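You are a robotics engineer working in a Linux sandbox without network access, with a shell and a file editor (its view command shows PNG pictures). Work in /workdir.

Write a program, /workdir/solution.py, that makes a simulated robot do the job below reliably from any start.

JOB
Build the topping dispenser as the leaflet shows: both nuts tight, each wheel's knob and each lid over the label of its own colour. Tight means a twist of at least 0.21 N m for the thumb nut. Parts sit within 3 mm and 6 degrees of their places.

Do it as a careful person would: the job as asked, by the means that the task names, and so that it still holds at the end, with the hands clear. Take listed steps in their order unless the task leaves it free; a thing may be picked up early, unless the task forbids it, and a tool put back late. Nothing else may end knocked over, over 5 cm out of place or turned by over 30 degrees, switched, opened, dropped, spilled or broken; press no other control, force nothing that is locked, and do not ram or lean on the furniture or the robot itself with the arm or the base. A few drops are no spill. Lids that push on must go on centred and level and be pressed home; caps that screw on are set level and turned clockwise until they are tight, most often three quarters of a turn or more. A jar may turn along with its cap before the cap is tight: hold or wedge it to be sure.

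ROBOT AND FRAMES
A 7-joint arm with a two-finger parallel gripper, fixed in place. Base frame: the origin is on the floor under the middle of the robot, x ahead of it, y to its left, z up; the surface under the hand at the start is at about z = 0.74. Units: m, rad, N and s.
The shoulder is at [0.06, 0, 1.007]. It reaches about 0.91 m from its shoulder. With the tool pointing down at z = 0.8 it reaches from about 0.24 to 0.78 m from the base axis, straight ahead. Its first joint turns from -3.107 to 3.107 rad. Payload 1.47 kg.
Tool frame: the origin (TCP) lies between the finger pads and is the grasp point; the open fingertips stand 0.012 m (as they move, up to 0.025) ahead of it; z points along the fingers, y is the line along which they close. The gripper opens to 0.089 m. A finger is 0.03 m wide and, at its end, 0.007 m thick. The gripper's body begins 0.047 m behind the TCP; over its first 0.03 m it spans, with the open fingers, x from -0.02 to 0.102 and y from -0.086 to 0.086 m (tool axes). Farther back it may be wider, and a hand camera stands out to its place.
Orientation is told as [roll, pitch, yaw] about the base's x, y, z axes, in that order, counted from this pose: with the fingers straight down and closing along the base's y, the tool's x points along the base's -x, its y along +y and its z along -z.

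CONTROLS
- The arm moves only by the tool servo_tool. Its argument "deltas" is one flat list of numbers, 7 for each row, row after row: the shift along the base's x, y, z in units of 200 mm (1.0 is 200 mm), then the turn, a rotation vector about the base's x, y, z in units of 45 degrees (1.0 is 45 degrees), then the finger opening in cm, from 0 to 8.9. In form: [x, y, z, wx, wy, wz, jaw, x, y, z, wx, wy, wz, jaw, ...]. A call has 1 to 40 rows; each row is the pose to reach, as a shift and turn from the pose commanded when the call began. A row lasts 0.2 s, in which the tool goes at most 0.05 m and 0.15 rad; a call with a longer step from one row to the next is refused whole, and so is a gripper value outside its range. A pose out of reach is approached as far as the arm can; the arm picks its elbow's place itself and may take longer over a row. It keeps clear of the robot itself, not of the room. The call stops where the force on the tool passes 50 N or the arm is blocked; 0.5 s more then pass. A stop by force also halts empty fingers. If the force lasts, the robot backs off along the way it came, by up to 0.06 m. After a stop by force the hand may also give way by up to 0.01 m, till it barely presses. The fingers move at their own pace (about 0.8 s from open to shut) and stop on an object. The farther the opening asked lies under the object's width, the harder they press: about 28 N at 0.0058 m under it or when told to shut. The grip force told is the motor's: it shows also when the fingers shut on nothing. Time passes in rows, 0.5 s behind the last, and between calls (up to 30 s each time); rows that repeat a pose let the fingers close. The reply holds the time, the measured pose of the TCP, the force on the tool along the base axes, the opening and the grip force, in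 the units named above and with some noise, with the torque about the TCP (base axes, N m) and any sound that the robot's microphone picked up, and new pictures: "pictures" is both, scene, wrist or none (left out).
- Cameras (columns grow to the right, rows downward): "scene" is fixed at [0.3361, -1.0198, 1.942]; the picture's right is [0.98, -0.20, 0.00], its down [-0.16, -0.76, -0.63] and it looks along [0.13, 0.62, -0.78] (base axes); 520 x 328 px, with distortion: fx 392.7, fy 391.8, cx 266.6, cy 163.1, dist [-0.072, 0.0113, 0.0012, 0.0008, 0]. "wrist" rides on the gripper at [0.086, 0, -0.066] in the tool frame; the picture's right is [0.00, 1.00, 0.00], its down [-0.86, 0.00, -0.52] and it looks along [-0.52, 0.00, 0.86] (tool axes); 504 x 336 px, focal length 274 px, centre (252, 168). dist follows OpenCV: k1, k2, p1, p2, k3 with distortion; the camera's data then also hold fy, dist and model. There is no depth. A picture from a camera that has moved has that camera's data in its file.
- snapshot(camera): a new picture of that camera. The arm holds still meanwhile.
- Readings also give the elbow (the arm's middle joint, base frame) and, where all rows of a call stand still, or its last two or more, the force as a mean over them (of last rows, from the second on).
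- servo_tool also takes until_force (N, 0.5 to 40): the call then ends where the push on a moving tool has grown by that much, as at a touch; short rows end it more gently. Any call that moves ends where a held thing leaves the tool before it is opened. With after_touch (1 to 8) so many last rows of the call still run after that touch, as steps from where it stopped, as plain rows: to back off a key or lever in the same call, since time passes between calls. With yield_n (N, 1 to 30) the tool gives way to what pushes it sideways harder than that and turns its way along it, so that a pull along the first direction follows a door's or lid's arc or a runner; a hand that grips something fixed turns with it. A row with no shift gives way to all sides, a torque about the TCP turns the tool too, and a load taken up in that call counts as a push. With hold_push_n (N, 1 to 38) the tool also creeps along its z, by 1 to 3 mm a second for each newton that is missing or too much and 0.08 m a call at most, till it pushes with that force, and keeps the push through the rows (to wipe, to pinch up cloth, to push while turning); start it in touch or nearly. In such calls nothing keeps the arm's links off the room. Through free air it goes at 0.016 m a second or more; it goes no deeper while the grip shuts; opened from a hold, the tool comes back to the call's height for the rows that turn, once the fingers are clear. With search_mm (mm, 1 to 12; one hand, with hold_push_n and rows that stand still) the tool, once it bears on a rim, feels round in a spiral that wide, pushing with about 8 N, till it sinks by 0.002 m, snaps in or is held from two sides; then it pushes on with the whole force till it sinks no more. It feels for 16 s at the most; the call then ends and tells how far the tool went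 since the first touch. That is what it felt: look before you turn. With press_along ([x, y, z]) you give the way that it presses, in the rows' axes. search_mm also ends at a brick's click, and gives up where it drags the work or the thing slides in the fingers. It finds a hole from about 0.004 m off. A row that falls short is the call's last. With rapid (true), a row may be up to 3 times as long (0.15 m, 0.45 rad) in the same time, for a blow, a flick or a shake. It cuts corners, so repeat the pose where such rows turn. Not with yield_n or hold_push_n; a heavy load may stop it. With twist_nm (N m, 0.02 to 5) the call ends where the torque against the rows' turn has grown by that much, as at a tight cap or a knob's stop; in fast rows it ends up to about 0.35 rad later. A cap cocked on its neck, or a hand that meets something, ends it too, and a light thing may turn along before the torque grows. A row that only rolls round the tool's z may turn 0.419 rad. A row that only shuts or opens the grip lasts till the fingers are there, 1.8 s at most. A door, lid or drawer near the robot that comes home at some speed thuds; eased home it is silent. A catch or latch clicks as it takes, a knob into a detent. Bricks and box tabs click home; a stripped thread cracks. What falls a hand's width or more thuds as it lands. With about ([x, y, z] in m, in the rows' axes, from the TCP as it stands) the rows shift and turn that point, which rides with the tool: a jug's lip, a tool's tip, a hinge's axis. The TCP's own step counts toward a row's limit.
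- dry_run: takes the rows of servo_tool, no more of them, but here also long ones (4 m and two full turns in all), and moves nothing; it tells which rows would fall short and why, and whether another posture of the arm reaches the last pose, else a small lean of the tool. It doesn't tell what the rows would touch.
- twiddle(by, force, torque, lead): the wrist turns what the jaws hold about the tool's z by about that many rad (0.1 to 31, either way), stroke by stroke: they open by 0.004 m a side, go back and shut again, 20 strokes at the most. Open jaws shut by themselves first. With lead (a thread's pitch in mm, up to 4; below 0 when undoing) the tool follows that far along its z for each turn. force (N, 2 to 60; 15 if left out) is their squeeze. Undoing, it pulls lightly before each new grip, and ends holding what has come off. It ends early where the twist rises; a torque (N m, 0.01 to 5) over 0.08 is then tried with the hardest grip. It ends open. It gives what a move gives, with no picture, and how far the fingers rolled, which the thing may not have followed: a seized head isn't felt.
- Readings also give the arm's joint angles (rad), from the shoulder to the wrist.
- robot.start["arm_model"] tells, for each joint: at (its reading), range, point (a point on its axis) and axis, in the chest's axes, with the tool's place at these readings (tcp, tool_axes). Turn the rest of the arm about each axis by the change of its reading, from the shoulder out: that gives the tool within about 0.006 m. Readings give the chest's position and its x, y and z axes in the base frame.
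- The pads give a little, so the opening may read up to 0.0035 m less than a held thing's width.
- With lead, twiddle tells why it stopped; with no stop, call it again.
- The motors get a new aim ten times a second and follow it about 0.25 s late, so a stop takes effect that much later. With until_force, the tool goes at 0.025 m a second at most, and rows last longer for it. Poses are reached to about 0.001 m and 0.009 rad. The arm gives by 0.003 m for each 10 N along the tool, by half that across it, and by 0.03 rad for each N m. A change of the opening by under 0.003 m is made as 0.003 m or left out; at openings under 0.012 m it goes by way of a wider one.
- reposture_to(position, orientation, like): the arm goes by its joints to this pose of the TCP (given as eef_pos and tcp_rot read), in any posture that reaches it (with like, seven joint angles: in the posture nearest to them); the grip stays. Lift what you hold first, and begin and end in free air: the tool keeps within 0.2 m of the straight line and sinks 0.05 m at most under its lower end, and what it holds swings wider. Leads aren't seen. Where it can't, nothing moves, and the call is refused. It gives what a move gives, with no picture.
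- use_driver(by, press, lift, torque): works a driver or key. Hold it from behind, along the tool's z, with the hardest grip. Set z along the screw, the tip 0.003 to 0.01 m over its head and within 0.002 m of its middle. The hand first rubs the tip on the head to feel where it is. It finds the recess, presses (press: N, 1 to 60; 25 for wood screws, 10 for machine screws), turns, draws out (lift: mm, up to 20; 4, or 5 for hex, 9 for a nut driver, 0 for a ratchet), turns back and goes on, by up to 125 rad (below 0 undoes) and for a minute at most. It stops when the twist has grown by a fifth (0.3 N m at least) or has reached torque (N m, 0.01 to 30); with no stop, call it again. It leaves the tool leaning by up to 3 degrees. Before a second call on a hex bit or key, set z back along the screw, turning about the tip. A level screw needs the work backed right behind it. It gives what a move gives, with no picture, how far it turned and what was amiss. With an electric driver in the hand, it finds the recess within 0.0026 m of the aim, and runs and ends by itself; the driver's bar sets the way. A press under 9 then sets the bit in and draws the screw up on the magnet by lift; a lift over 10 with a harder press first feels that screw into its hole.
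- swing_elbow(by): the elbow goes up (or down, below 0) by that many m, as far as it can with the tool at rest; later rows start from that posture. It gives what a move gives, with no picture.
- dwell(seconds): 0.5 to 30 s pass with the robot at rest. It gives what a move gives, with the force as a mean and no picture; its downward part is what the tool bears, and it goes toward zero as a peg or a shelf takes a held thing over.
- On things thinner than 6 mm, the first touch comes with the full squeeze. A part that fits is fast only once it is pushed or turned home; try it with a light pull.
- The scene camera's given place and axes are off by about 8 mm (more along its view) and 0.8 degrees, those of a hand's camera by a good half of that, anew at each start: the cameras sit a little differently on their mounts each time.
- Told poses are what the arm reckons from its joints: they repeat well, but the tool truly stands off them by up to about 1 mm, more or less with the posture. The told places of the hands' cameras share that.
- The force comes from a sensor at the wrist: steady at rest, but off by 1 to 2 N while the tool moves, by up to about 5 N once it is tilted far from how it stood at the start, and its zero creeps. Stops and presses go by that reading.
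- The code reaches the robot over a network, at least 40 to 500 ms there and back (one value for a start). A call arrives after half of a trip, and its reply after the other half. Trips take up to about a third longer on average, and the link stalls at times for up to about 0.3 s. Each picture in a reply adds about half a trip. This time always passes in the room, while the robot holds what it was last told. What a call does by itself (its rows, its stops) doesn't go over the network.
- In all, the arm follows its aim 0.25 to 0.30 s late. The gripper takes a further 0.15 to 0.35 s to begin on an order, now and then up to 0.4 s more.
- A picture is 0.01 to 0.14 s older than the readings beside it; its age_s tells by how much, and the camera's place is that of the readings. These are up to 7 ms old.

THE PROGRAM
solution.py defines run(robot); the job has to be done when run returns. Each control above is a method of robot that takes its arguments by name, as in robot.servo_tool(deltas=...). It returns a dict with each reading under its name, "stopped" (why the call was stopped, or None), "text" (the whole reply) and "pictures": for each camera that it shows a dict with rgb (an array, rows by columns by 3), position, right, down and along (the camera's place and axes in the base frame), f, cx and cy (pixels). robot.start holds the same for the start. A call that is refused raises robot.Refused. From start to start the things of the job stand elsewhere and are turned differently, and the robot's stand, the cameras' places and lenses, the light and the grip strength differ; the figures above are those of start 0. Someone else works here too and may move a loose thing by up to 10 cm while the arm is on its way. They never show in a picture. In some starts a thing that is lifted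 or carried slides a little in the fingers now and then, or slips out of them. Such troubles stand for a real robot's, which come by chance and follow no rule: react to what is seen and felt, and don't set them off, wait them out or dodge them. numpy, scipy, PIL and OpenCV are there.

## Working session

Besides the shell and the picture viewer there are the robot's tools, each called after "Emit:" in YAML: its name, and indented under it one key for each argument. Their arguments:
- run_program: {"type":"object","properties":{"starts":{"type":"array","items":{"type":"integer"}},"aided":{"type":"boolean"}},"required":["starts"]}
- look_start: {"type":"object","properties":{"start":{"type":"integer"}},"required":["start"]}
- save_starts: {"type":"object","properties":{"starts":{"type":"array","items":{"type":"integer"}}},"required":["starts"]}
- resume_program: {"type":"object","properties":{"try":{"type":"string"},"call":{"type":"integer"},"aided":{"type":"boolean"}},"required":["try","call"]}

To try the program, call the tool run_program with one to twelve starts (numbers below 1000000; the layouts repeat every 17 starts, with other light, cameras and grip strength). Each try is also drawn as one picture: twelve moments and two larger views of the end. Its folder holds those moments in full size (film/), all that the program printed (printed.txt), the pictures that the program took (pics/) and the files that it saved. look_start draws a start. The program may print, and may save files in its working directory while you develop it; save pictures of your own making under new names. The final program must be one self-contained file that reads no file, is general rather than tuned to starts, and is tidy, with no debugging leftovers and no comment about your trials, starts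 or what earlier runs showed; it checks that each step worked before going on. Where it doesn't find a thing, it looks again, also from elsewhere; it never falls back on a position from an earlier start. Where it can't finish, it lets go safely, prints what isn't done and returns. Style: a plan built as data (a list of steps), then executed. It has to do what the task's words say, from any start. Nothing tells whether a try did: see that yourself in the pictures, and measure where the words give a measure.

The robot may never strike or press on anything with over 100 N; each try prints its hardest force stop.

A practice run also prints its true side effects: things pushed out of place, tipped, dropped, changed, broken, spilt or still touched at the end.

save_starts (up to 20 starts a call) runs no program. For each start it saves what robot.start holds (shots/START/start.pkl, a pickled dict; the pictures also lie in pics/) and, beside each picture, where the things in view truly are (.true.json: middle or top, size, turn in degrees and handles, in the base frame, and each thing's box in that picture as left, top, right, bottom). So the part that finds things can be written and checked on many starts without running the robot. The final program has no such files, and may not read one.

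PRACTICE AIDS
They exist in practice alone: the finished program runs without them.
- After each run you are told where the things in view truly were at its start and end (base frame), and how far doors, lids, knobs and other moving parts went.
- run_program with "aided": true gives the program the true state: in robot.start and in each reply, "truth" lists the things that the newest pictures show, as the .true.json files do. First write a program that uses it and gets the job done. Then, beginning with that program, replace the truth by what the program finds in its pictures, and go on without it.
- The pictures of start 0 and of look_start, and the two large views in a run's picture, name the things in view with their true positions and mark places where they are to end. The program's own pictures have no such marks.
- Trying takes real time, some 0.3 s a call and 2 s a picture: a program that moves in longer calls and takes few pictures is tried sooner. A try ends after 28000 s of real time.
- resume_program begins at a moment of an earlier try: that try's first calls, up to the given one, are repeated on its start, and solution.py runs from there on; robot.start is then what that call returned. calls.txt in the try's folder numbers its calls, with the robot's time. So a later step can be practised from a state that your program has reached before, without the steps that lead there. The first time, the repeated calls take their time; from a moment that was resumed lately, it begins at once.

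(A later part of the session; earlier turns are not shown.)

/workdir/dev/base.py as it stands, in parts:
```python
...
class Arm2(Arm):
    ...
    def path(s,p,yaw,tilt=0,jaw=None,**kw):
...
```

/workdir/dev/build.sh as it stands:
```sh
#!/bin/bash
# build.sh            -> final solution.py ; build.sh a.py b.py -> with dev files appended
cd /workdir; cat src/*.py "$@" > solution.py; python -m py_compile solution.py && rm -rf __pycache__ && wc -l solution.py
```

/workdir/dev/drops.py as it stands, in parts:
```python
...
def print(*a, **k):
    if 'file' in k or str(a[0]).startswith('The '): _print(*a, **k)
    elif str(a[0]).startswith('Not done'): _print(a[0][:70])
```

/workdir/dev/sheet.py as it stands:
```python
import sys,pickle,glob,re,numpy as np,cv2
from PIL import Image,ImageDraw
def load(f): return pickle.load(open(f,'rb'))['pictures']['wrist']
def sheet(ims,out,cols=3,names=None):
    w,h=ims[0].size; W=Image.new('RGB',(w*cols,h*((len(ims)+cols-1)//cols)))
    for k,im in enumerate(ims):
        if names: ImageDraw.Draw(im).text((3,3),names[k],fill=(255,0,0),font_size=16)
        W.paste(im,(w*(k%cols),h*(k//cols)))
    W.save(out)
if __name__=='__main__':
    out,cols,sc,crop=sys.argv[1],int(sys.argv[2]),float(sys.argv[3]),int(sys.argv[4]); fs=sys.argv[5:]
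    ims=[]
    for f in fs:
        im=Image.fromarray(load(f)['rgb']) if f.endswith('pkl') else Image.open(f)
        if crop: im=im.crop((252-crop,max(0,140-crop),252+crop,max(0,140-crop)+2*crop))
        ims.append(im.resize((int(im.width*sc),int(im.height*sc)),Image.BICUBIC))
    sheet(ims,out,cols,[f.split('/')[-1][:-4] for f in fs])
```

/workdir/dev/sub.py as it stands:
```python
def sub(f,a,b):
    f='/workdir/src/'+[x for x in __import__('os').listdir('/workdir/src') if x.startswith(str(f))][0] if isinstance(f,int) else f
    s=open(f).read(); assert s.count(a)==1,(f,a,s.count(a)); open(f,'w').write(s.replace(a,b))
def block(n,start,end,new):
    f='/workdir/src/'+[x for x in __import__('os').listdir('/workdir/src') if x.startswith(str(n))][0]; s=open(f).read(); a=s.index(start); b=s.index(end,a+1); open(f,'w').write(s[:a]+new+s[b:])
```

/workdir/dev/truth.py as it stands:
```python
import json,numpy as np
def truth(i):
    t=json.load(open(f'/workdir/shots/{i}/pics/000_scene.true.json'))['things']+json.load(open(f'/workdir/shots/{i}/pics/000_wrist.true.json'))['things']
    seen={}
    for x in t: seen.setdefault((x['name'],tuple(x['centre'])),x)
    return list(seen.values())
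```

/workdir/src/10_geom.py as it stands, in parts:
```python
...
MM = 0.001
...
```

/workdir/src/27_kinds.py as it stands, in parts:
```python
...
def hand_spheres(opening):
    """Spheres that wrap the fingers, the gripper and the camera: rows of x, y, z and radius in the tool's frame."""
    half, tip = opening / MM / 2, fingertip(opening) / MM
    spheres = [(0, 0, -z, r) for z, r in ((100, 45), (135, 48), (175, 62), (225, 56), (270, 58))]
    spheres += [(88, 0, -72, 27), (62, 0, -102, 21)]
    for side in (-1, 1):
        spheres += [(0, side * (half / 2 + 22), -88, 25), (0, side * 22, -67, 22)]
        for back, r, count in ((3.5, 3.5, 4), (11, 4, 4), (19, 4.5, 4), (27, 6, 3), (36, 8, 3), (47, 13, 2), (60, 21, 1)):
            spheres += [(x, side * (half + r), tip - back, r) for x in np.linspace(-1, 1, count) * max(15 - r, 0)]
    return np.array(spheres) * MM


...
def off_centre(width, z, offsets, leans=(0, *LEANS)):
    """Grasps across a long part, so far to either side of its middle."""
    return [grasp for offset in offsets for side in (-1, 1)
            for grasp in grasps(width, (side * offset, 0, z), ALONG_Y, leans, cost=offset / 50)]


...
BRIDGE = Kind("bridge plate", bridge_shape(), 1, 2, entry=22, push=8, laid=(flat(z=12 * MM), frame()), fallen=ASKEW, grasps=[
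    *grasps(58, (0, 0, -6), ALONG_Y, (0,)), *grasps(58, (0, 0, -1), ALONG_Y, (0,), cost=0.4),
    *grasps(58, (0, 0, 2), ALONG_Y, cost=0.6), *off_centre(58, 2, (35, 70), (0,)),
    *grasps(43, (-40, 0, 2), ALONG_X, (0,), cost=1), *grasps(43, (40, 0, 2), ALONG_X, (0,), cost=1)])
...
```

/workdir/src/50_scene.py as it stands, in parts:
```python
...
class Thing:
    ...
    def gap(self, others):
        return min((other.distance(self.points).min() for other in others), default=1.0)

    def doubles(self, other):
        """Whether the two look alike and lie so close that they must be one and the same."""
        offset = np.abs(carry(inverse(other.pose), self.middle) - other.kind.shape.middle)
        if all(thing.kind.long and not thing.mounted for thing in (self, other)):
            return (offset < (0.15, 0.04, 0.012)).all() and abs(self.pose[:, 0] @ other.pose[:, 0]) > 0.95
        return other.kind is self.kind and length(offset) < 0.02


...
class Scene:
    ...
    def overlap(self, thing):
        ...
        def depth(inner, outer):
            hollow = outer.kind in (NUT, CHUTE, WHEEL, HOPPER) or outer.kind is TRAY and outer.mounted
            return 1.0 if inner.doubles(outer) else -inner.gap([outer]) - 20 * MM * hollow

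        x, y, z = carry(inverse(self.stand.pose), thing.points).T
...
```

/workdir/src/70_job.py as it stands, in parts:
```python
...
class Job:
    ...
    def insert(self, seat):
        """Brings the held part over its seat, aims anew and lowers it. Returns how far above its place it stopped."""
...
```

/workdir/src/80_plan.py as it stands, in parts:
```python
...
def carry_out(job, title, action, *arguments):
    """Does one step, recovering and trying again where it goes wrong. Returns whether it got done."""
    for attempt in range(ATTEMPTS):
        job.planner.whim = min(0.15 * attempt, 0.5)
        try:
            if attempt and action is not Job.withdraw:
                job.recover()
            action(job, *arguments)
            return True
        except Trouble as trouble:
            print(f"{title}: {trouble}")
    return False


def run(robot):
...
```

```bash
cd /workdir && python - <<'E'
import sys; sys.path.insert(0,'dev')
from sub import *
sub(27,"spheres += [(88, 0, -72, 27), (62, 0, -102, 21)]","spheres += [(88, 0, -72, 27), (62, 0, -102, 21), (42, 0, -68, 21)]")
sub(27,"spheres += [(0, side * (half / 2 + 22), -88, 25), (0, side * 22, -67, 22)]","spheres += [(0, side * (half / 2 + 22), -88, 25), (0, side * 22, -67, 22), (0, side * (half / 2 + 44), -66, 21)]")
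sub(27,"cost=offset / 50)]","cost=0.6 + offset / 50)]")
E
dev/build.sh; cat dev/t_sim.py | head -70; (OMP_NUM_THREADS=1 python dev/t_sim.py 0 1 2 3 4 5 6 7 8 > /tmp/a.txt 2>&1 & OMP_NUM_THREADS=1 python dev/t_sim.py 9 10 11 12 13 14 15 16 > /tmp/b.txt 2>&1; wait); cut -c1-220 /tmp/a.txt /tmp/b.txt | head -80
```

```text
2018 solution.py
"""kinematic dry run of the job logic with perfect perception: python dev/t_sim.py 1 4 10 | RUN"""
import sys; sys.path.insert(0,'/workdir/dev')
from lib import *
from types import SimpleNamespace as NS
KINDS={k.name:k for k in PARTS+(STAND,LEAFLET)}
def scene_from_state(st,sc):
    sc.things=[Thing(KINDS[a],b,c,d) for a,b,c,d in st['things']]; sc.stand=sc.things[0]
    for k,v in st['attrs'].items(): setattr(sc,k,v)
    low,size=st['chart']; sc.chart=Chart([],low,low+1,sc.table); sc.chart.size=size; sc.bare=np.unpackbits(st['bare'])[:size.prod()].reshape(size[::-1])>0
    sc.area=np.unpackbits(st['area'])[:size.prod()].reshape(size[::-1])>0 if 'area' in st else sc.chart.hull(np.vstack([t.points for t in sc.things if t.kind is not LEAFLET]))
def scene_from_truth(i,s):
    for t in truth(i):
        k=[k for k in PARTS+(STAND,) if t['name'].endswith(k.name)][0]
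        st={'purple':-80,'orange':0,'green':80}.get(t['name'].split()[0])
        s.things.append(Thing(k,flat(*t['centre'][:2],.752 if k is BRIDGE else .74,t['yaw']*DEG),st,mounted=k is STAND))
        if k is STAND: s.stand=s.things[-1]
    s.chart=Chart([],(0,-.8),(1.2,.8),.74); s.area=s.chart.hull(np.vstack([t.points for t in s.things]))
    s.bare=s.area&~s.covered([s.stand])&~s.covered(s.loose(BRIDGE),REST_OVERHANG)
    rng=np.random.default_rng(i)
    while s.missing():
        k=s.missing()[0]; t=Thing(k,flat(rng.uniform(.33,.76),rng.uniform(-.5,.5),.74),s.lacking(k)[0])
        if t.gap(s.things)>.02: s.things.append(t)
class Sim(Job):
    def __init__(s,i):
        if str(i).isdigit(): start=pickle.load(open(f'/workdir/shots/{i}/start.pkl','rb'))
        else: L=load_log(i); start=L[0]['reply']
        Job.__init__(s,NS(start=start),BASE_SEATS+UPPER_SEATS); s.out=[]; s.rows=0; s.track=[]; s.worst=(1,''); s.reach=0; s.carries=[]
        scene_from_truth(int(i),s.scene) if str(i).isdigit() else scene_from_state([l for l in L if l['name']=='state'][0],s.scene)
        s.all=list(s.scene.things); a=s.arm
        def call(control,aim=None,**k):
            if control=='reposture_to': aim=frame(k['position'],Rotation.from_euler('xyz',k['orientation']).as_matrix()@FINGERS_DOWN)
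            if control=='twiddle': return 'torque'
            if control=='servo_tool':
                R=np.reshape(k['deltas'],(-1,7)); P=np.array([nudged(a.aim,np.r_[r[:3]*.2,r[3:6]*45*DEG],a.aim[:3,3]) for r in R]); s.rows+=len(R)+4
                po=a.links(P); s.reach=max(s.reach,po.stretch.max()); sp=np.unwrap(np.r_[a.reply['joint angles'][6],po.spin])
                if np.abs(sp).max()>3.05: s.out.append(f'SPIN {sp[::4].round(1)} {s.held and s.held.kind.name} {[f.name for f in __import__("traceback").extract_stack()][3:-4]}')
                if s.going:
                    load=carry(s.in_hand,s.held.kind.shape.filling) if s.held else ()
                    Q=[q for x,y in itertools.pairwise([a.aim,*P]) for q in straight(x,y,.008)]
                    g=s.planner.gaps(Q,s.scene.without(s.held),load); g0=min(g[0],g[-1])
                    if g.min()<min(g0-.002,.008): s.out.append(f'CLOSE {g.min()*1000:.0f} {s.held and s.held.kind.name}')
                    if s.held: s.carries.append((s.held.kind.name,np.array([a.aim,*P])@s.in_hand))
            a.aim=a.pose=aim; a.opening=s.grasp.width if s.held else max(a.jaw,s.w) if a.jaw<s.w-.005 else a.jaw
            po=a.links(aim[None]); a.reply={'stopped':None,'joint angles':[a.polar(aim)[0],0,0,0,0,0,po.spin[0]],'elbow':po.elbow[0]}
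        a.call=call; a.look=lambda:None; s.w=0; s.going=False
        s.scene.fit=lambda t,*x,**k:(t.pose,1.); s.scene.follow_dispenser=lambda v:1.; s.scene.gone=lambda *x:False
    def go(s,g): s.going=True; Job.go(s,g); s.going=False
    def check_grip(s,v): s.held.pose=s.arm.pose@s.in_hand; return True
    def pick(s,t,g): s.w=g.width; Job.pick(s,t,g); s.w=0
    def search(s,p):
        for t in s.all:
            if t not in s.scene.things:
                if s.last.grasp is None: t.pose=s.last.place
                elif t.kind is LID and tilt(t.pose)<1.2: t.pose=flat(*t.middle[:2],s.scene.table,.3)
                s.scene.things.append(t)
    def rearrange(s,sh):
        s.last=sh; r=lambda p:length((p[:3,3]-s.arm.shoulder)[:2])
        s.out.append(f"{'park' if sh.grasp else 'PUSH'} {sh.thing.kind.name} r{r(sh.thing.pose):.2f}>{r(sh.place):.2f} lean{180-tilt(sh.tool)/DEG:.0f}"+(f' tilt {tilt(sh.thing.pose)/DEG:.0f}>{tilt(sh.place)/DEG:.0f}' if tilt(sh.thing.pose)>.3 else '')+(' early' if not s.seat else ''))
        Job.rearrange(s,sh)
if __name__=='__main__':
    for i in sys.argv[1:]:
        j=Sim(i); j.straighten_up(); t0=time.time()
        for title,action,*args in PLAN[3:-1]:
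            try: getattr(j,action.__name__)(*args)
            except Trouble as e: j.out.append(f'TROUBLE {title}: {e}'); break
        print(i,f'cpu {time.time()-t0:.0f} move {j.rows*.2:.0f}s reach {j.reach:.3f}',' | '.join(j.out),flush=True)
0 cpu 23 move 445s reach 0.644 park paddle wheel r0.75>0.60 lean15 | park lid r0.58>0.57 lean15 | park lid r0.79>0.60 lean28
1 cpu 23 move 472s reach 0.644 PUSH grate r0.80>0.70 lean50 | park chute r0.76>0.61 lean15 | park paddle wheel r0.60>0.60 lean0 | park lid r0.59>0.57 lean15
2 cpu 21 move 429s reach 0.644 park hopper r0.74>0.62 lean15 | park lid r0.77>0.60 lean15
3 cpu 22 move 488s reach 0.644 park thumb nut r0.74>0.66 lean15 | park paddle wheel r0.75>0.59 lean15 | park hopper r0.73>0.68 lean15 | park lid r0.84>0.58 lean40
4 cpu 19 move 468s reach 0.644 park paddle wheel r0.83>0.69 lean58 early | park thumb nut r0.81>0.69 lean28 | park paddle wheel r0.70>0.69 lean0
5 cpu 19 move 436s reach 0.644 park hopper r0.78>0.57 lean15 | park hopper r0.79>0.67 lean28
6 cpu 18 move 425s reach 0.644 park hopper r0.74>0.56 lean15 | park lid r0.53>0.58 lean15
7 cpu 23 move 476s reach 0.644 park lid r0.70>0.60 lean0 early | park hopper r0.76>0.60 lean15 | park lid r0.75>0.55 lean28 | park lid r0.84>0.60 lean50
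8 cpu 18 move 431s reach 0.644 park chute r0.72>0.59 lean15
9 cpu 24 move 483s reach 0.644 SPIN [-2.6] None [] | park chute r0.55>0.58 lean15 | park hopper r0.86>0.64 lean58 | park lid r0.78>0.59 lean15 | park lid r0.73>0.57 lean28
10 cpu 28 move 507s reach 0.644 park lid r0.66>0.58 lean0 early | park thumb nut r0.74>0.64 lean15 | park hopper r0.75>0.66 lean15 | park chute r0.82>0.68 lean28 | park paddle wheel r0.64>0.64 lean0 | park hopper r0.79>0
11 cpu 20 move 450s reach 0.644 SPIN [-2.6] None [] | park hopper r0.72>0.57 lean15 | park hopper r0.80>0.68 lean28 | park lid r0.86>0.61 lean40
12 cpu 18 move 448s reach 0.644 park paddle wheel r0.23>0.56 lean0 | park hopper r0.76>0.62 lean15 | park hopper r0.81>0.59 lean40
13 cpu 24 move 461s reach 0.644 park thumb nut r0.73>0.62 lean15 | park chute r0.82>0.68 lean28 | park lid r0.64>0.58 lean15
14 cpu 23 move 465s reach 0.644 park lid r0.67>0.61 lean0 early | park hopper r0.73>0.53 lean15 | park hopper r0.87>0.66 lean50 | park lid r0.80>0.60 lean28
15 cpu 18 move 422s reach 0.644 park hopper r0.77>0.61 lean15
16 cpu 19 move 436s reach 0.644 park hopper r0.86>0.58 lean40 early | park thumb nut r0.72>0.67 lean15
```

```bash
cd /workdir && sed -n 1,92p src/25_parts.py
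```

```text
# ---------------------------------------------------------------- the parts
# A part's frame has its origin in the middle of its foot. Once the part is mounted, its x runs along
# the stand and its -y points to the front, where the labels are.

STATIONS = (-80, 0, 80)
POSTS = (-148, 148)
MIDLINE, BASE_HEIGHT = 8, 14


def stand_shape():
    shape = Shape().rectangle(336, 124, 14, corner=9).block(336, 124, 0, 14).bulk(336, 124, 0, 14)
    shape.rectangle(244, 60, 17, y=MIDLINE, weight=0.1).tone("grey", (-160, -125, 125, 160), (-45, 50), 14)
    for x in STATIONS:
        shape.rectangle(68, 24, 14.2, x=x, y=-44).tone(x, (x - 31, x - 10, x + 10, x + 31), (-53, -35), 14.2)
    for x in POSTS:
        shape.rod((x, MIDLINE, 17), (x, MIDLINE, 100), 10).circle((x, MIDLINE, 100), 10, weight=0.5)
        shape.rod((x, MIDLINE, 100), (x, MIDLINE, 121), 4, weight=0.5)
        shape.bulk(20, 20, 14, 100, x, MIDLINE).bulk(8, 8, 100, 122, x, MIDLINE)
    return shape


def tray_shape():
    shape = Shape().walls(242, 58, 2, 0, 16).block(242, 58, 0, 3).bulk(242, 58, 0, 16)
    shape.tone("grey", range(-100, 101, 40), (-15, 15), 2)
    shape.rectangle(242, 58, 16, corner=4).rectangle(239, 54.3, 16, corner=3, weight=0.5)
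    return shape.rectangle(242, 58, 0, corner=4, weight=0.5).rectangle(237, 52, 3.5, corner=3, weight=0.5)


def grate_shape():
    shape = Shape().block(235, 51, 0, 18).bulk(235, 51, 0, 18)
    for x, half in itertools.product((np.arange(20) - 9.5) * 11.05, (-1.5, 1.5)):
        shape.line((x + half, -8, 18), (x + half, 8, 18), 0.4)
    for x in (-117.5, -114.5, 114.5, 117.5):
        shape.line((x, -20, 18), (x, 20, 18))
    shape.rectangle(235, 51, 18, corner=3).rectangle(229, 45, 18, weight=0.5)
    return shape.rectangle(235, 51, 0, corner=3, weight=0.3)


def bridge_shape():
    shape = Shape().rectangle(326, 58, 8).rectangle(326, 58, 0, weight=0.5)
    for side, (w, d, x, y) in itertools.product((-1, 1), ((200, 10.5, 0, 23.75), (43, 58, 40, 0), (64, 58, 131, 0))):
        shape.block(w, d, 0, 8, side * x, side * y).bulk(w, d, 0, 8, side * x, side * y)
    for x in STATIONS:
        shape.rectangle(37, 37, 8, x=x).rectangle(37, 37, 0, x=x, weight=0.5)
    for x in POSTS:
        shape.circle((x, 0, 8), 4.7)
    return shape


def nut_shape():
    shape = Shape().rod((0, 0, 5.3), (0, 0, 15.6), 14.8).bulk(29, 13, 5, 16).bulk(13, 29, 5, 16).bulk(13, 13, 0, 5)
    shape.rod((0, 0, 0), (0, 0, 5), 8, weight=0.5).circle((0, 0, 0), 8, weight=0.5).circle((0, 0, 0), 4, weight=0.5)
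    shape.tone("grey", (-7, 7), (-7, 7), 10)
    return shape.circle((0, 0, 15.6), 14.6).circle((0, 0, 5.3), 14.7).circle((0, 0, 16), 4, weight=0.5)


def chute_shape():
    shape = Shape().walls(52, 58, 3, 22, 60).block(52, 58, 22, 25).block(34, 34, 8, 22).block(30, 30, 0, 8)
    shape.bulk(52, 58, 22, 60).bulk(32, 32, 0, 22).rectangle(30, 30, 0, weight=0.6).uprights(34.5, 34.5, 8, 22, 0.6)
    shape.tone("grey", (-20, 20), (-22, 0, 22), 23.5)
    for side in (-1, 1):
        shape.line((side * 26, -28, 60), (side * 26, 28, 60)).line((side * 23, -25, 60), (side * 23, 25, 60))
        shape.line((-3.5, side * 29, 41.6), (3.5, side * 29, 41.6), 0.5)
        for half in (-1, 1):
            shape.line((half * 9, side * 29, 60), (half * 25, side * 29, 60))
            shape.line((half * 9, side * 26, 60), (half * 22, side * 26, 60))
            shape.line((half * 4.5, side * 29, 42.5), (half * 4.5, side * 29, 52), 0.5)
    return shape.rectangle(52, 58, 22).uprights(52, 58, 22, 60).rectangle(30, 30, 25.05, weight=0.6)


def wheel_shape():
    shape = Shape().bulk(26, 16, 4, 30, y=-35).bulk(38, 48, 0, 34, y=9).bulk(8, 86, 13, 21)
    shape.rod((0, -42, 17), (0, -27, 17), 13).circle((0, -41.5, 17), 13, LEFT).circle((0, -27, 17), 13, LEFT)
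    shape.circle((0, -43, 17), 11.5, LEFT, weight=0.45)
    shape.rod((0, -27, 17), (0, -14.6, 17), 4).rod((0, 32.7, 17), (0, 43, 17), 4).circle((0, 43, 17), 3.7, LEFT)
    shape.rod((0, -14.6, 17), (0, 32.7, 17), 6.5, weight=0)
    for angle in np.arange(6) * 60 * DEG:
        out, hub = np.array([np.cos(angle), 0, np.sin(angle)]), 17 * UP
        shape.line(hub + 19 * out - 13.6 * LEFT, hub + 19 * out + 31.7 * LEFT, 0.6)
        shape.block(18, 47.3, 16.5, 17.5, x=9, y=9, rotation=turn(angle * LEFT), about=hub)
        for y in (-14.6, 32.7):
            shape.line(hub + 8 * out + y * LEFT, hub + 18 * out + y * LEFT)
    return shape.tone("colour", (-5, 0, 5), (-37, -32), 30)


def hopper_shape():
    shape = Shape().walls(59, 65, 2.5, 0, 12).walls(59, 65, 6.2, 9, 11).bulk(59, 65, 0, 98)
    shape.rectangle(59, 65, 98, corner=4).rectangle(54, 60, 98, corner=2, weight=0.6).uprights(58, 64, 14, 96, 0.5)
    for name, z in (("dark", 6), ("clear", 92)):
        shape.tone(name, (-29, 29), (-20, 0, 20), z).tone(name, (-18, 0, 18), (-32, 32), z)
    return shape.rectangle(59, 65, 0, corner=4).rectangle(59, 65, 12, corner=4).rectangle(46.5, 52.5, 11, corner=2)
```

```bash
cd /workdir && python - <<'E'
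import sys; sys.path.insert(0,'dev')
from sub import *
sub(50,"""            return 1.0 if inner.doubles(outer) else -inner.gap([outer]) - 20 * MM * hollow
""","""            return 1.0 if inner.doubles(outer) else -inner.gap([outer]) - hollow * (4 if inner.kind is BRIDGE else 20) * MM
""")
sub(80,"""        except Trouble as trouble:
            print(f"{title}: {trouble}")
""","""        except Trouble as trouble:
            print(f"{title}: {trouble}")
        except Exception as error:
            print(f"{title}: unforeseen {error!r}")
""")
E
cat dev/wrap.py; cat dev/lib.py | head -40; ls runs | tr '\n' ' '
```

```text
# ================= dev only
import pickle, time, traceback
np.set_printoptions(precision=3, suppress=True, linewidth=200)
LOG = []
def show(p): return f'({p[0,3]*1000:.1f},{p[1,3]*1000:.1f},{p[2,3]*1000:.1f}) yaw {heading(p[:,0])/DEG:.1f} tilt {min(tilt(p),np.pi-tilt(p))/DEG:.1f}'
def _pack(r):
    r = dict(r)
    r['pictures'] = {k: {**p, 'rgb': cv2.imencode('.png', p['rgb'])[1]} for k, p in (r.get('pictures') or {}).items()}
    return r
class Rec:
    def __init__(s, robot):
        s.r = robot; s.start = robot.start; s.Refused = robot.Refused; s.n = 0; s.t0 = time.time(); s.npic = 0
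        LOG.append(dict(n=0, name='start', kw={}, reply=_pack(robot.start), t=0, dt=0))
    def __getattr__(s, name):
        def call(**kw):
            t = time.time(); s.n += 1
            r = getattr(s.r, name)(**kw)
            LOG.append(dict(n=s.n, name=name, kw=kw, reply=_pack(r), t=t - s.t0, dt=time.time() - t))
            return r
        return call
def save_log(): pickle.dump(LOG, open('log.pkl', 'wb'))
_run = run
def run(robot):
    global REC
    REC = Rec(robot); del LOG[1:]
    try: _run(REC)
    except Exception: print(''.join(traceback.format_exc().splitlines(True)[-4:])[-500:])
    finally:
        save_log()
import sys,glob,pickle,time,json,re
sys.path.insert(0,'/workdir/dev')
for _f in sorted(glob.glob('/workdir/src/*.py')): exec(compile(open(_f).read(),_f,'exec'))
from PIL import Image
from sheet import sheet
from truth import truth
np.set_printoptions(precision=3,suppress=True,linewidth=200)
def draw(v,items,sc=3,crop=True,others=()):
    im=cv2.resize(v.rgb,None,fx=sc,fy=sc,interpolation=cv2.INTER_CUBIC); pts=[]
    for shape,pose in items:
        t=Trace(v,shape,inverse(v.pose)@pose,others,2)
        if not len(t.pixels): continue
        off,cl=t.nearest_edges(1.2)
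        for p,o,c in zip(t.pixels,off,cl):
            q=((p+.5)*sc-.5); cv2.circle(im,tuple((q*16).astype(int)),18,(0,255,0) if abs(o)<.8 and c>.3 else (255,0,0),-1,cv2.LINE_AA,4)
        pts.append(t.pixels)
    im=Image.fromarray(im)
    if crop and pts:
        P=np.vstack(pts); c=(P.min(0)+P.max(0))/2*sc; h=max(np.ptp(P,axis=0))*sc*.62
        im=im.crop((c[0]-h,c[1]-h,c[0]+h,c[1]+h))
    return im.resize((400,400),Image.BICUBIC) if crop else im
def show(p): return f'({p[0,3]*1000:.1f},{p[1,3]*1000:.1f},{p[2,3]*1000:.1f}) yaw {heading(p[:,0])/DEG:.1f} tilt {np.arccos(np.clip(abs(p[2,2]),0,1))/DEG:.1f}'
def load_log(d):
    L=pickle.load(open(f'/workdir/runs/{d}/log.pkl','rb'))
    for l in L:
        for p in l.get('reply',{}).get('pictures',{}).values(): p['rgb']=cv2.imdecode(p['rgb'],1)
    return L
def log_views(d):
    L=load_log(d); s=L[0]['reply']
    tool=frame(s['eef_pos'],Rotation.from_euler('xyz',s['tcp_rot']).as_matrix()@FINGERS_DOWN)
    eye=Eye(inverse(tool)@camera_pose(s['pictures']['wrist'])); op=s['opening']; V=[]
    for l in L[1:]:
        if 'reply' not in l: continue
        op=l['reply'].get('opening',op)
        if 'wrist' in l['reply']['pictures']:
            v=View(l['reply']['pictures']['wrist'],eye,op); v.n=l['n']; v.truth=l['reply'].get('truth'); V.append(v)
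    return L,eye,V
def plot(scene,size=480,extra=()):
    c=scene.chart; im=np.dstack([scene.bare*60+170]*3).astype(np.uint8); im=cv2.resize(im,None,fx=2,fy=2)
    for t in list(scene.things)+list(extra):
002_start1 003_start0 004_start0 005_start0 006_start0 007_start0 008_start0 008_start10 008_start13 008_start5 009_start0 009_start15 010_start15 010_start2 010_start3 011_start26 011_start6 012_start1 012_start10 012_start15 012_start4 013_start12 013_start14 013_start15 013_start7 013_start9 014_start102 014_start104 014_start105 014_start107 014_start108 014_start109 014_start110 014_start111 014_start113 014_start114 014_start115 014_start118 015_start105 015_start107 015_start113 015_start120 015_start121 015_start123 015_start127 015_start129 015_start133 015_start134 015_start136 015_start139 016_start105 016_start107 016_start121 017_start107 017_start113 017_start120 017_start123 017_start127 017_start129 017_start133 017_start134 017_start136 017_start142 
```

```bash
cd /workdir && cat src/20_shape.py src/30_view.py src/35_chart.py
```

```text
# ---------------------------------------------------------------- shapes

class Shape:
    """A model given in mm: edges to look for, solids that hide things, boxes to keep clear of, and tones."""

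    def __init__(self, margin=0.5):
        self.lines, self.rods, self.solids, self.boxes, self.tones = [], [], [], [], {}
        self.margin, self.spots = margin * MM, None

    def bulk(self, w, d, low, high, x=0.0, y=0.0):
        self.boxes.append(np.array([[x, y, (low + high) / 2], [w / 2, d / 2, (high - low) / 2]]) * MM)
        return self

    @cached_property
    def filling(self):
        """A grid of points through the boxes, corners included."""
        return np.vstack([centre + list(itertools.product(*(np.linspace(-h, h, 3 + int(h / 0.013)) for h in half)))
                          for centre, half in self.boxes])

    @cached_property
    def middle(self):
        return (self.filling.min(0) + self.filling.max(0)) / 2

    def tone(self, name, xs, ys, z):
        self.tones.setdefault(name, []).extend(np.array([x, y, z]) * MM for x in xs for y in ys)
        return self

    def line(self, a, b, weight=1.0):
        self.lines.append((np.array(a, float) * MM, np.array(b, float) * MM, weight))
        return self

    def rectangle(self, w, d, z, x=0.0, y=0.0, corner=1.0, weight=1.0):
        for side in (-1, 1):
            self.line((x - w / 2 + corner, y + side * d / 2, z), (x + w / 2 - corner, y + side * d / 2, z), weight)
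            self.line((x + side * w / 2, y - d / 2 + corner, z), (x + side * w / 2, y + d / 2 - corner, z), weight)
        return self

    def uprights(self, w, d, low, high, weight=1.0):
        for i, j in itertools.product((-0.5, 0.5), repeat=2):
            self.line((i * w, j * d, low + 1), (i * w, j * d, high - 1), weight)
        return self

    @staticmethod
    def spokes(axis, angles):
        u = np.roll(np.abs(axis), 1)
        return np.outer(np.cos(angles), u) + np.outer(np.sin(angles), np.cross(axis, u))

    def circle(self, centre, radius, axis=UP, weight=1.0):
        count = int(np.clip(3 * radius, 12, 30))
        angles = np.arange(count) * 2 * np.pi / count
        for out, along in zip(self.spokes(axis, angles), self.spokes(axis, angles + np.pi / 2)):
            point = np.array(centre) + radius * out
            self.line(point - along, point + along, weight)
        return self

    def block(self, w, d, low, high, x=0.0, y=0.0, rotation=np.eye(3), about=(0, 0, 0)):
        normals = np.vstack([np.eye(3), -np.eye(3)] + [np.eye(3)] * 2) @ rotation.T
        centre = about + rotation @ (np.array([x, y, (low + high) / 2]) - about)
        halves = np.tile([w / 2, d / 2, (high - low) / 2], 4)
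        self.solids.append(np.c_[normals, (normals @ centre + halves) * MM])
        return self

    def walls(self, w, d, thick, low, high):
        for side in (-0.5, 0.5):
            self.block(w, thick, low, high, y=side * (d - thick)).block(thick, d, low, high, x=side * (w - thick))
        return self

    def rod(self, a, b, radius, weight=1.0):
        a, b = np.array(a, float) * MM, np.array(b, float) * MM
        axis = unit(b - a)
        sides = self.spokes(axis, np.arange(10) * np.pi / 5)
        self.solids.append(np.c_[np.vstack([sides, axis, -axis]),
                                 np.r_[sides @ a + 0.95 * radius * MM, axis @ b, -axis @ a]])
        if weight:
            self.rods.append((a, b, radius * MM, weight))
        return self

    def edge_spots(self, eye, spacing=3 * MM):
        """Points on the edges with their tangents and weights, outlines of rods included."""
        def spread(lines):
            rows = [np.zeros((0, 7))]
            for a, b, weight in lines:
                count = int(np.clip(round(length(b - a) / spacing), 1, 40))
                parts = (np.arange(count)[:, None] + 0.5) / count
                rows.append(np.c_[a + parts * (b - a), np.tile(np.r_[unit(b - a), weight], (count, 1))])
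            return np.vstack(rows)

        if self.spots is None:
            self.spots = spread(self.lines)
        outlines = []
        for a, b, radius, weight in self.rods:
            axis = unit(b - a)
            toward = eye - a - axis * ((eye - a) @ axis)
            ratio = radius / max(length(toward), 1e-6)
            for side in (-1, 1) if ratio < 0.7 else ():
                out = radius * (ratio * unit(toward) + side * np.sqrt(1 - ratio ** 2) * np.cross(axis, unit(toward)))
                outlines.append((a + out + axis * MM, b + out - axis * MM, weight))
        spots = np.vstack([self.spots, spread(outlines)])
        return spots[:, :3], spots[:, 3:6], spots[:, 6]

    def hides(self, eye, points, margin=-0.3 * MM):
        """Which of the points cannot be seen from the eye, with the solids grown by the margin."""
        if not self.solids or not len(points):
            return np.zeros(len(points), bool)
        planes = np.array(self.solids, np.float32)
        normals, limits = planes[..., :3], planes[..., 3] + np.float32(margin)
        outside = np.tensordot(points.astype(np.float32), normals, (1, 2)) - limits
        rate = (normals @ eye.astype(np.float32) - limits) - outside
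        with np.errstate(divide="ignore", invalid="ignore"):
            cut = -outside / rate
        enter = np.where(rate < 0, cut, 0).max(-1)
        leave = np.where(rate > 0, cut, 1).min(-1)
        return (np.maximum(enter, 0) < np.minimum(leave, 1)).any(-1)


# ---------------------------------------------------------------- pictures and edge fitting

def camera_pose(picture):
    axes = np.c_[picture["right"], picture["down"], picture["along"]]
    return frame(picture["position"], Rotation.from_matrix(axes).as_matrix())


@dataclass
class Eye:
    """The hand camera: its told place on the tool, and how far it truly sits off that."""
    mount: np.ndarray
    error: np.ndarray = field(default_factory=frame)


class View:
    """One picture of the hand camera."""

    def __init__(self, picture, eye, opening):
        self.eye, self.opening = eye, opening
        self.told = camera_pose(picture)
        self.f, self.centre = picture["f"], np.array([picture["cx"], picture["cy"]]) - 0.5
        self.rgb = np.ascontiguousarray(picture["rgb"])
        self.size = np.array(self.rgb.shape[1::-1])
        smooth = cv2.GaussianBlur(self.rgb.astype(np.float32), (0, 0), 0.6)
        self.slopes = [cv2.Scharr(smooth, -1, dx, 1 - dx) / 32 for dx in (1, 0)]
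        self.tool = self.told @ inverse(eye.mount)
        self.fingers = finger_shape(opening), self.tool

    @property
    def pose(self):
        return self.told @ self.eye.error

    def pixels(self, points):
        """Where points given in the camera's frame show."""
        return points[..., :2] / np.maximum(points[..., 2:], 1e-3) * self.f + self.centre

    def project(self, points):
        return self.pixels(carry(inverse(self.pose), points))

    def rays(self, pixels):
        return np.c_[(pixels - self.centre) / self.f, np.ones(len(pixels))] @ self.pose[:3, :3].T

    def on_level(self, pixels, z):
        """Where the pixels' rays meet the level z; those that never do end far away."""
        rays = self.rays(pixels)
        return self.pose[:3, 3] + rays * ((z - self.pose[2, 3]) / np.minimum(rays[:, 2:], -1e-3))

    def inside(self, pixels, border=3):
        return ((pixels > border) & (pixels < self.size - 1 - border)).all(-1)

    def sees(self, points, others=()):
        """Which points of the base frame are in the picture and not behind the hand or the others."""
        seen = self.inside(self.project(points))
        for shape, pose in [self.fingers, *others]:
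            back = inverse(pose)
            seen[seen] = ~shape.hides(carry(back, self.pose[:3, 3]), carry(back, points[seen]), shape.margin)
        return seen

    def colours(self, points, others=()):
        columns, rows = np.round(self.project(points[self.sees(points, others)])).astype(int).T
        return self.rgb[rows, columns].astype(float)

    def sample(self, picture, points):
        """The picture's values where a table of points shows; 0 outside it."""
        return cv2.remap(picture, np.float32(np.clip(self.project(points), -9, 9999)), None, cv2.INTER_NEAREST)

    @cached_property
    def open_sight(self):
        """A picture that is 1 where the room shows and 0 where the hand does."""
        columns, rows = np.meshgrid(*(np.arange(1.5, count, 4) for count in self.size))
        seen = self.sees(self.pose[:3, 3] + 0.5 * self.rays(np.c_[columns.ravel(), rows.ravel()]))
        return cv2.resize(seen.reshape(rows.shape).astype(np.uint8), tuple(self.size), interpolation=cv2.INTER_NEAREST)

    def steepness(self, points):
        """1 for points that are seen from above, down to 0 for those seen from the side."""
        return np.clip(2.5 * unit(self.pose[:3, 3] - points)[..., 2] - 1.2, 0, 1)

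    @cached_property
    def trust(self):
        """How much each pixel counts in a search."""
        columns, rows = np.meshgrid(*(np.arange(count) for count in self.size))
        steep = self.steepness(self.pose[:3, 3] + self.rays(np.c_[columns.ravel(), rows.ravel()]))
        return np.float32(steep.reshape(rows.shape) * self.open_sight)

    @cached_property
    def edges(self):
        """All edge pixels, with their tangents and how clear they are (0..1)."""
        gx, gy = self.slopes
        xx, xy, yy = (gx * gx).sum(2), (gx * gy).sum(2), (gy * gy).sum(2)
        angle, strength = np.arctan2(2 * xy, xx - yy) / 2, np.sqrt(np.hypot(xx - yy, 2 * xy))
        dx, dy = ((16 * strength * wave(angle)).astype(np.int16) for wave in (np.cos, np.sin))
        at = np.nonzero(cv2.Canny(dx, dy, 40, 60, L2gradient=True) * self.open_sight)
        return np.c_[at[1], at[0]], np.c_[-np.sin(angle[at]), np.cos(angle[at])], clearness(strength[at])

    def edge_strength(self, pixels, normals, offsets):
        """How sharply the colour changes across each spot, at the given offsets along its normal."""
        tangents = normals[:, ::-1] * [1, -1]
        spots = pixels[:, None] + offsets[:, None] * normals[:, None]
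        spots = np.vstack([spots + k * tangents[:, None] for k in (-1.3, 0, 1.3)]).astype(np.float32)
        gx, gy = (cv2.remap(slope, spots, None, cv2.INTER_CUBIC).reshape(3, len(pixels), -1, 3).mean(0)
                  for slope in self.slopes)
        nx, ny = normals.T[:, :, None, None]
        across = np.linalg.norm(gx * nx + gy * ny, axis=-1)
        return np.maximum(across - 0.7 * np.linalg.norm(gy * nx - gx * ny, axis=-1), 0)


def clearness(strength):
    return strength ** 2 / (strength ** 2 + 25)


class Trace:
    """The edges of one shape that one view should show, and the edge strength round them."""
    STEP = 0.5

    def __init__(self, view, shape, in_camera, others, reach):
        self.view = view
        eye = inverse(in_camera)[:3, 3]
        points, tangents, weights = shape.edge_spots(eye)
        keep = view.sees(carry(view.pose @ in_camera, points), others)
        keep[keep] = ~shape.hides(eye, points[keep])
        self.kept = keep
        self.points, self.weights = points[keep], weights[keep]
        self.pixels = view.pixels(carry(in_camera, self.points))
        along = view.pixels(carry(in_camera, self.points + tangents[keep] * MM)) - self.pixels
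        self.weights = self.weights * np.minimum(np.linalg.norm(along, axis=1) * 1.5, 1)
        self.normals = unit(along)[:, ::-1] * [1, -1]
        self.offsets = np.arange(-reach - 1, reach + 1.01, self.STEP)
        self.strength = (view.edge_strength(self.pixels, self.normals, self.offsets) if keep.any()
                         else np.zeros((0, len(self.offsets))))

    def moved(self, in_camera):
        return ((self.view.pixels(carry(in_camera, self.points)) - self.pixels) * self.normals).sum(1)

    def nearest_edges(self, spread):
        """For each spot: the offset of the edge that it most likely is, and how clear that edge is (0..1)."""
        left, mid, right = self.strength[:, :-2], self.strength[:, 1:-1], self.strength[:, 2:]
        clear = clearness(mid) * ((mid >= left) & (mid > right))
        best = (clear * mid ** 0.25 * np.exp(-0.5 * (self.offsets[1:-1] / spread) ** 2)).argmax(1)
        a, b, c, clear = (each[np.arange(len(best)), best] for each in (left, mid, right, clear))
        return self.offsets[best + 1] + self.STEP * np.clip((c - a) / (2 * (2 * b - a - c) + 1e-6), -1, 1), clear


def fit_edges(items, place, doubt, reaches=(4, 3, 2, 2), start=None):
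    """Fits parameters so that modelled edges meet those in the pictures.

    items: (view, shape, others); place(x) gives each item's pose in its camera; doubt: the spread
    expected of each parameter. Returns x and the share of the edges that were met.
    """
    doubt = np.asarray(doubt, float)
    x = np.zeros(len(doubt)) if start is None else np.array(start, float)
    share = 0.0
    for reach in reaches:
        traces = [Trace(view, shape, pose, others, reach) for (view, shape, others), pose in zip(items, place(x))]
        weights = np.concatenate([trace.weights for trace in traces])
        if len(weights) < 8:
            return x, 0.0
        offsets, clear = np.hstack([trace.nearest_edges(0.6 * reach) for trace in traces])
        slopes = np.array([np.concatenate([trace.moved(pose) for trace, pose in zip(traces, place(x + step))])
                           for step in np.diag(doubt * 1e-3)]).T * 1e3
        step = np.zeros(len(x))
        for width in np.linspace(reach, max(reach / 4, 0.5), 4):
            trust = 0.3 * weights * clear / (1 + ((offsets - slopes @ step) / width) ** 2) ** 2
            normal = slopes.T @ (slopes * trust[:, None]) + np.eye(len(x))
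            step = np.linalg.solve(normal, slopes.T @ (trust * offsets) - x / doubt)
        x = x + step * doubt
        share = np.average(clear * np.exp(-0.5 * ((offsets - slopes @ step) / 0.8) ** 2), weights=weights + 1e-9)
    return x, share


def refine(shape, pose, views, others, doubt, reaches=(4, 3, 2, 2)):
    """The pose nearby at which the shape best meets the views, and the share of its edges that it meets there."""
    pivot, backs = carry(pose, shape.middle), [inverse(view.pose) for view in views]
    if not views:
        return pose, 0.0
    step, share = fit_edges([(view, shape, others) for view in views], lambda x: backs @ nudged(pose, x, pivot), doubt, reaches)
    return nudged(pose, step, pivot), share


def spread(across, upward, tilting, turning):
    """The doubt about a pose, from mm and degrees."""
    return np.array([across * MM, across * MM, upward * MM, tilting * DEG, tilting * DEG, turning * DEG]) + 1e-6


# ---------------------------------------------------------------- searching pictures for shapes

class Chart:
    """A patch of the table from above. Edges of several views agree on the level where they truly lie.

    Edges in the known things are left out.
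    """
    CELL = 2.5 * MM
    WAYS = 8

    def __init__(self, views, low, high, table, known=()):
        self.views, self.low, self.table, self.known = views, np.array(low[:2]), table, known
        self.size = np.ceil((np.array(high[:2]) - self.low) / self.CELL).astype(int)
        self.layers = {}

    def places(self, cells):
        return self.low + np.asarray(cells) * self.CELL

    def cells(self, points):
        return np.clip(np.round((points[..., :2] - self.low) / self.CELL), 0, self.size - 1).astype(np.int32)

    def hull(self, points):
        blank = np.zeros(self.size[::-1], np.uint8)
        return cv2.fillConvexPoly(blank, cv2.convexHull(self.cells(points)), 1) > 0

    def warp(self, view, picture, height):
        corners = np.float32([(0, 0), (1, 0), (0, 1)])
        origin, right, down = carry(inverse(view.pose), np.c_[self.places(corners), [self.table + height] * 3])
        lens = np.array([[view.f, 0, view.centre[0]], [0, view.f, view.centre[1]], [0, 0, 1]])
        return cv2.warpPerspective(picture, lens @ np.c_[right - origin, down - origin, origin], tuple(self.size),
                                   flags=cv2.INTER_LINEAR | cv2.WARP_INVERSE_MAP)

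    def bare(self, wood):
        """A map of the cells where some view shows the table's own colour."""
        bare = np.zeros(self.size[::-1], bool)
        for view in self.views:
            ratio = np.log((cv2.blur(view.rgb, (3, 3)) + 5.0) / (wood + 5))
            alike = (np.ptp(ratio, axis=2) < 0.25) & (np.abs(ratio.mean(2)) < 0.35)
            bare |= self.warp(view, alike * view.trust, 0) > 0.3
        return ndimage.binary_closing(bare)

    def layer(self, height):
        """For each direction, a map of how well the views bear out an edge at this height."""
        if height not in self.layers:
            total = np.zeros((self.WAYS, *self.size[::-1]), np.float32)
            weight = np.full(self.size[::-1], 0.2, np.float32)
            for view in self.views:
                trust = self.warp(view, view.trust, height)
                x, y, w, h = cv2.boundingRect(np.uint8(trust > 0))
                if w and view.pose[2, 3] > self.table + height + 0.03:
                    total[:, y:y + h, x:x + w] += self.ridges(view, height, (x, y), (w, h)) * trust[y:y + h, x:x + w]
                    weight += trust
            for thing in self.known:
                if thing.points[:, 2].min() - 3 * MM < self.table + height < thing.points[:, 2].max() + 3 * MM:
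                    rows, columns = np.nonzero(ndimage.binary_dilation(self.hull(thing.points), iterations=2))
                    points = np.c_[self.places(np.c_[columns, rows]), np.full(len(rows), self.table + height)]
                    total[:, rows, columns] *= thing.distance(points) > 3 * MM
            self.layers[height] = total / weight
        return self.layers[height]

    def ridges(self, view, height, corner, size):
        pixels, tangents, clear = view.edges
        ends = [view.on_level(pixels + k * tangents, self.table + height)[:, :2] for k in (-0.3, 0.3)]
        ways = heading((ends[1] - ends[0]).T) / np.pi * self.WAYS
        marks = np.zeros((self.WAYS, *size[::-1]), np.float32)
        for end, rounded in itertools.product(ends, (np.floor(ways), np.ceil(ways))):
            cells = np.round((end - self.low) / self.CELL).astype(int) - corner
            keep = ((cells >= 0) & (cells < size)).all(1)
            worth = clear * np.minimum(2 - 2 * np.abs(ways - rounded), 1)
            np.maximum.at(marks, (rounded[keep].astype(int) % self.WAYS, cells[keep, 1], cells[keep, 0]), worth[keep])
        lines = [np.minimum(2 * cv2.GaussianBlur(mark, (0, 0), 0.9), 1) for mark in marks]
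        return np.array([line - cv2.blur(line, (11, 11)) for line in lines])

    def matches(self, shape, lying, symmetry, count, rises=(0,)):
        """The best poses for the shape with their scores: lying as given or higher by a rise, at any place and turn."""
        eye = carry(inverse(lying), 3 * UP)
        points, tangents, weights = shape.edge_spots(eye)
        seen = ~shape.hides(eye, points, 0.1 * MM) | ~shape.hides(eye, points + 0.6 * MM * unit(eye), 0.1 * MM)
        points, tangents = carry(lying, points), tangents @ lying[:3, :3].T
        chosen = np.flatnonzero(seen & (np.abs(tangents[:, 2]) < 0.75) & (weights >= 0.5))
        chosen = chosen[np.linspace(0, len(chosen) - 1, min(len(chosen), 70)).astype(int)]
        points, ways, weights = points[chosen], heading(tangents[chosen].T), weights[chosen] / weights[chosen].sum()
        radius = np.linalg.norm(points[:, :2], axis=1).max()
        pad, found = int(radius / self.CELL) + 2, []
        yaws = np.linspace(0, 2 * np.pi / symmetry, int(np.ceil(np.pi * radius / self.CELL / symmetry)), endpoint=False)
        for rise in rises:
            heights = np.round((points[:, 2] + rise) / (2 * MM) + 0.01).astype(int).tolist()
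            layers = {h: np.pad(self.layer(h * 2 * MM), ((0, 0), (pad, pad), (pad, pad))) for h in set(heights)}
            (wide, high), (best, best_yaw) = self.size.tolist(), np.zeros((2, *self.size[::-1]), np.float32)
            for yaw in yaws:
                score = np.zeros_like(best)
                cells = np.round(carry(flat(yaw=yaw), points)[:, :2] / self.CELL).astype(int) + pad
                turned = np.round((ways + yaw) / np.pi * self.WAYS).astype(int) % self.WAYS
                for (x, y), way, h, weight in zip(cells.tolist(), turned.tolist(), heights, weights.tolist()):
                    cv2.scaleAdd(layers[h][way, y:y + high, x:x + wide], weight, score, score)
                best_yaw[score > best] = yaw
                best = np.maximum(best, score)
            rows, columns = np.nonzero((best == cv2.dilate(best, np.ones((7, 7)))) & (best > 0.05))
            order = np.argsort(-best[rows, columns])[:count]
            found += [(best[y, x], flat(*self.places((x, y)), self.table + rise, best_yaw[y, x]) @ lying)
                      for y, x in zip(rows[order], columns[order])]
        return found
```

```bash
cd /workdir && dev/build.sh && python - <<'E'
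import ast,re,collections
s=open('solution.py').read()
t=ast.parse(s)
names=collections.Counter(re.findall(r'[A-Za-z_]\w*',s))
for n in ast.walk(t):
    if isinstance(n,(ast.FunctionDef,ast.ClassDef)) and names[n.name]<2: print('unused',n.name)
    if isinstance(n,ast.Name) and isinstance(n.ctx,ast.Store) and names[n.id]<2: print('unused var',n.id,n.lineno)
    if isinstance(n,ast.Attribute) and isinstance(n.ctx,ast.Store) and not any(isinstance(m,ast.Attribute) and m.attr==n.attr and isinstance(m.ctx,ast.Load) for m in ast.walk(t)): print('unused attr',n.attr,n.lineno)
    if isinstance(n,ast.FunctionDef):
        loads={m.id for m in ast.walk(n) if isinstance(m,ast.Name) and isinstance(m.ctx,ast.Load)}
        st={m.id for m in ast.walk(n) if isinstance(m,ast.Name) and isinstance(m.ctx,ast.Store)}|{a.arg for a in n.args.args}
        u=st-loads-{'_','self'}
        if u: print('unused local',n.name,u)
L=[len(l) for l in s.split('\n')]
print(collections.Counter(l for l in L if l>125))
E
```

```text
2020 solution.py
unused run
unused attr kept 607
Counter({127: 7, 126: 6, 129: 3, 128: 2, 132: 2, 133: 2, 130: 1, 135: 1})
```

```bash
cd /workdir && grep -n "kept" dev/*.py | head -3; awk 'length>128 {print FILENAME": "FNR": "$0}' src/*.py; for f in src/*.py; do echo -n "$f "; tail -c 4 $f | xxd -p; done
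```

```text
dev/dims.py:59:                if len(P)!=len(t.kept): col.append(np.zeros(len(t.pixels))); print('count change',k); continue
dev/dims.py:60:                v.f=f0*fs2; col.append(((v.pixels(carry(T,P[t.kept]))-t.pixels)*t.normals).sum(1)*1e4); v.f=f0*fs
src/27_kinds.py: 113:     *grasps(51, (0, 0, 6), ALONG_Y, (0,)), *grasps(51, (0, 0, 3), ALONG_Y, LEANS), *grasps(51, (0, 0, 11), ALONG_Y, (0,), cost=1),
src/50_scene.py: 77:         worth = np.array([view.sees(thing.points).mean() ** 0.5 * sight[2] / (sight @ sight) for view, sight in zip(views, sights)])
src/50_scene.py: 141:         if lean < (1.5 if thing.kind.long else 6) * DEG and abs(Thing(thing.kind, level).middle[2] - thing.middle[2]) < 2.5 * MM:
src/50_scene.py: 176:             dark, clear = (np.vstack([view.colours(carry(thing.pose, tones[patch])) for view in views]) for patch in ("dark", "clear"))
src/60_planner.py: 16:         return self.pose(stand) @ np.array([flat(z=self.kind.drop * MM, yaw=2 * np.pi * part) for part in steps(self.kind.symmetry)])
src/60_planner.py: 305:             figures += [one + part * (other - one) for part in steps(max(distance / 0.03, length((bearing - spin, *lean)) / 0.135))]
src/70_job.py: 24:         """Moves the hand to the goal. Where a part that had sagged in the fingers would meet the dispenser, it feels its way."""
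src/70_job.py: 168:             for merit, thing in self.scene.weigh(here[:8] + self.scene.rummage(kind, close, middle, 0.03, rises), views + close)[:1]:
src/80_plan.py: 15:     return [(f"mount the {seat.kind.name} at {seat.x} mm along the stand", Job.screw_on if seat.kind is NUT else Job.mount, seat)
src/10_geom.py src/20_shape.py src/25_parts.py src/27_kinds.py src/30_view.py src/35_chart.py src/40_arm.py src/50_scene.py src/60_planner.py src/70_job.py src/80_plan.py bash: xxd: command not found
bash: xxd: command not found
bash: xxd: command not found
bash: xxd: command not found
bash: xxd: command not found
bash: xxd: command not found
bash: xxd: command not found
bash: xxd: command not found
bash: xxd: command not found
bash: xxd: command not found
bash: xxd: command not found
```

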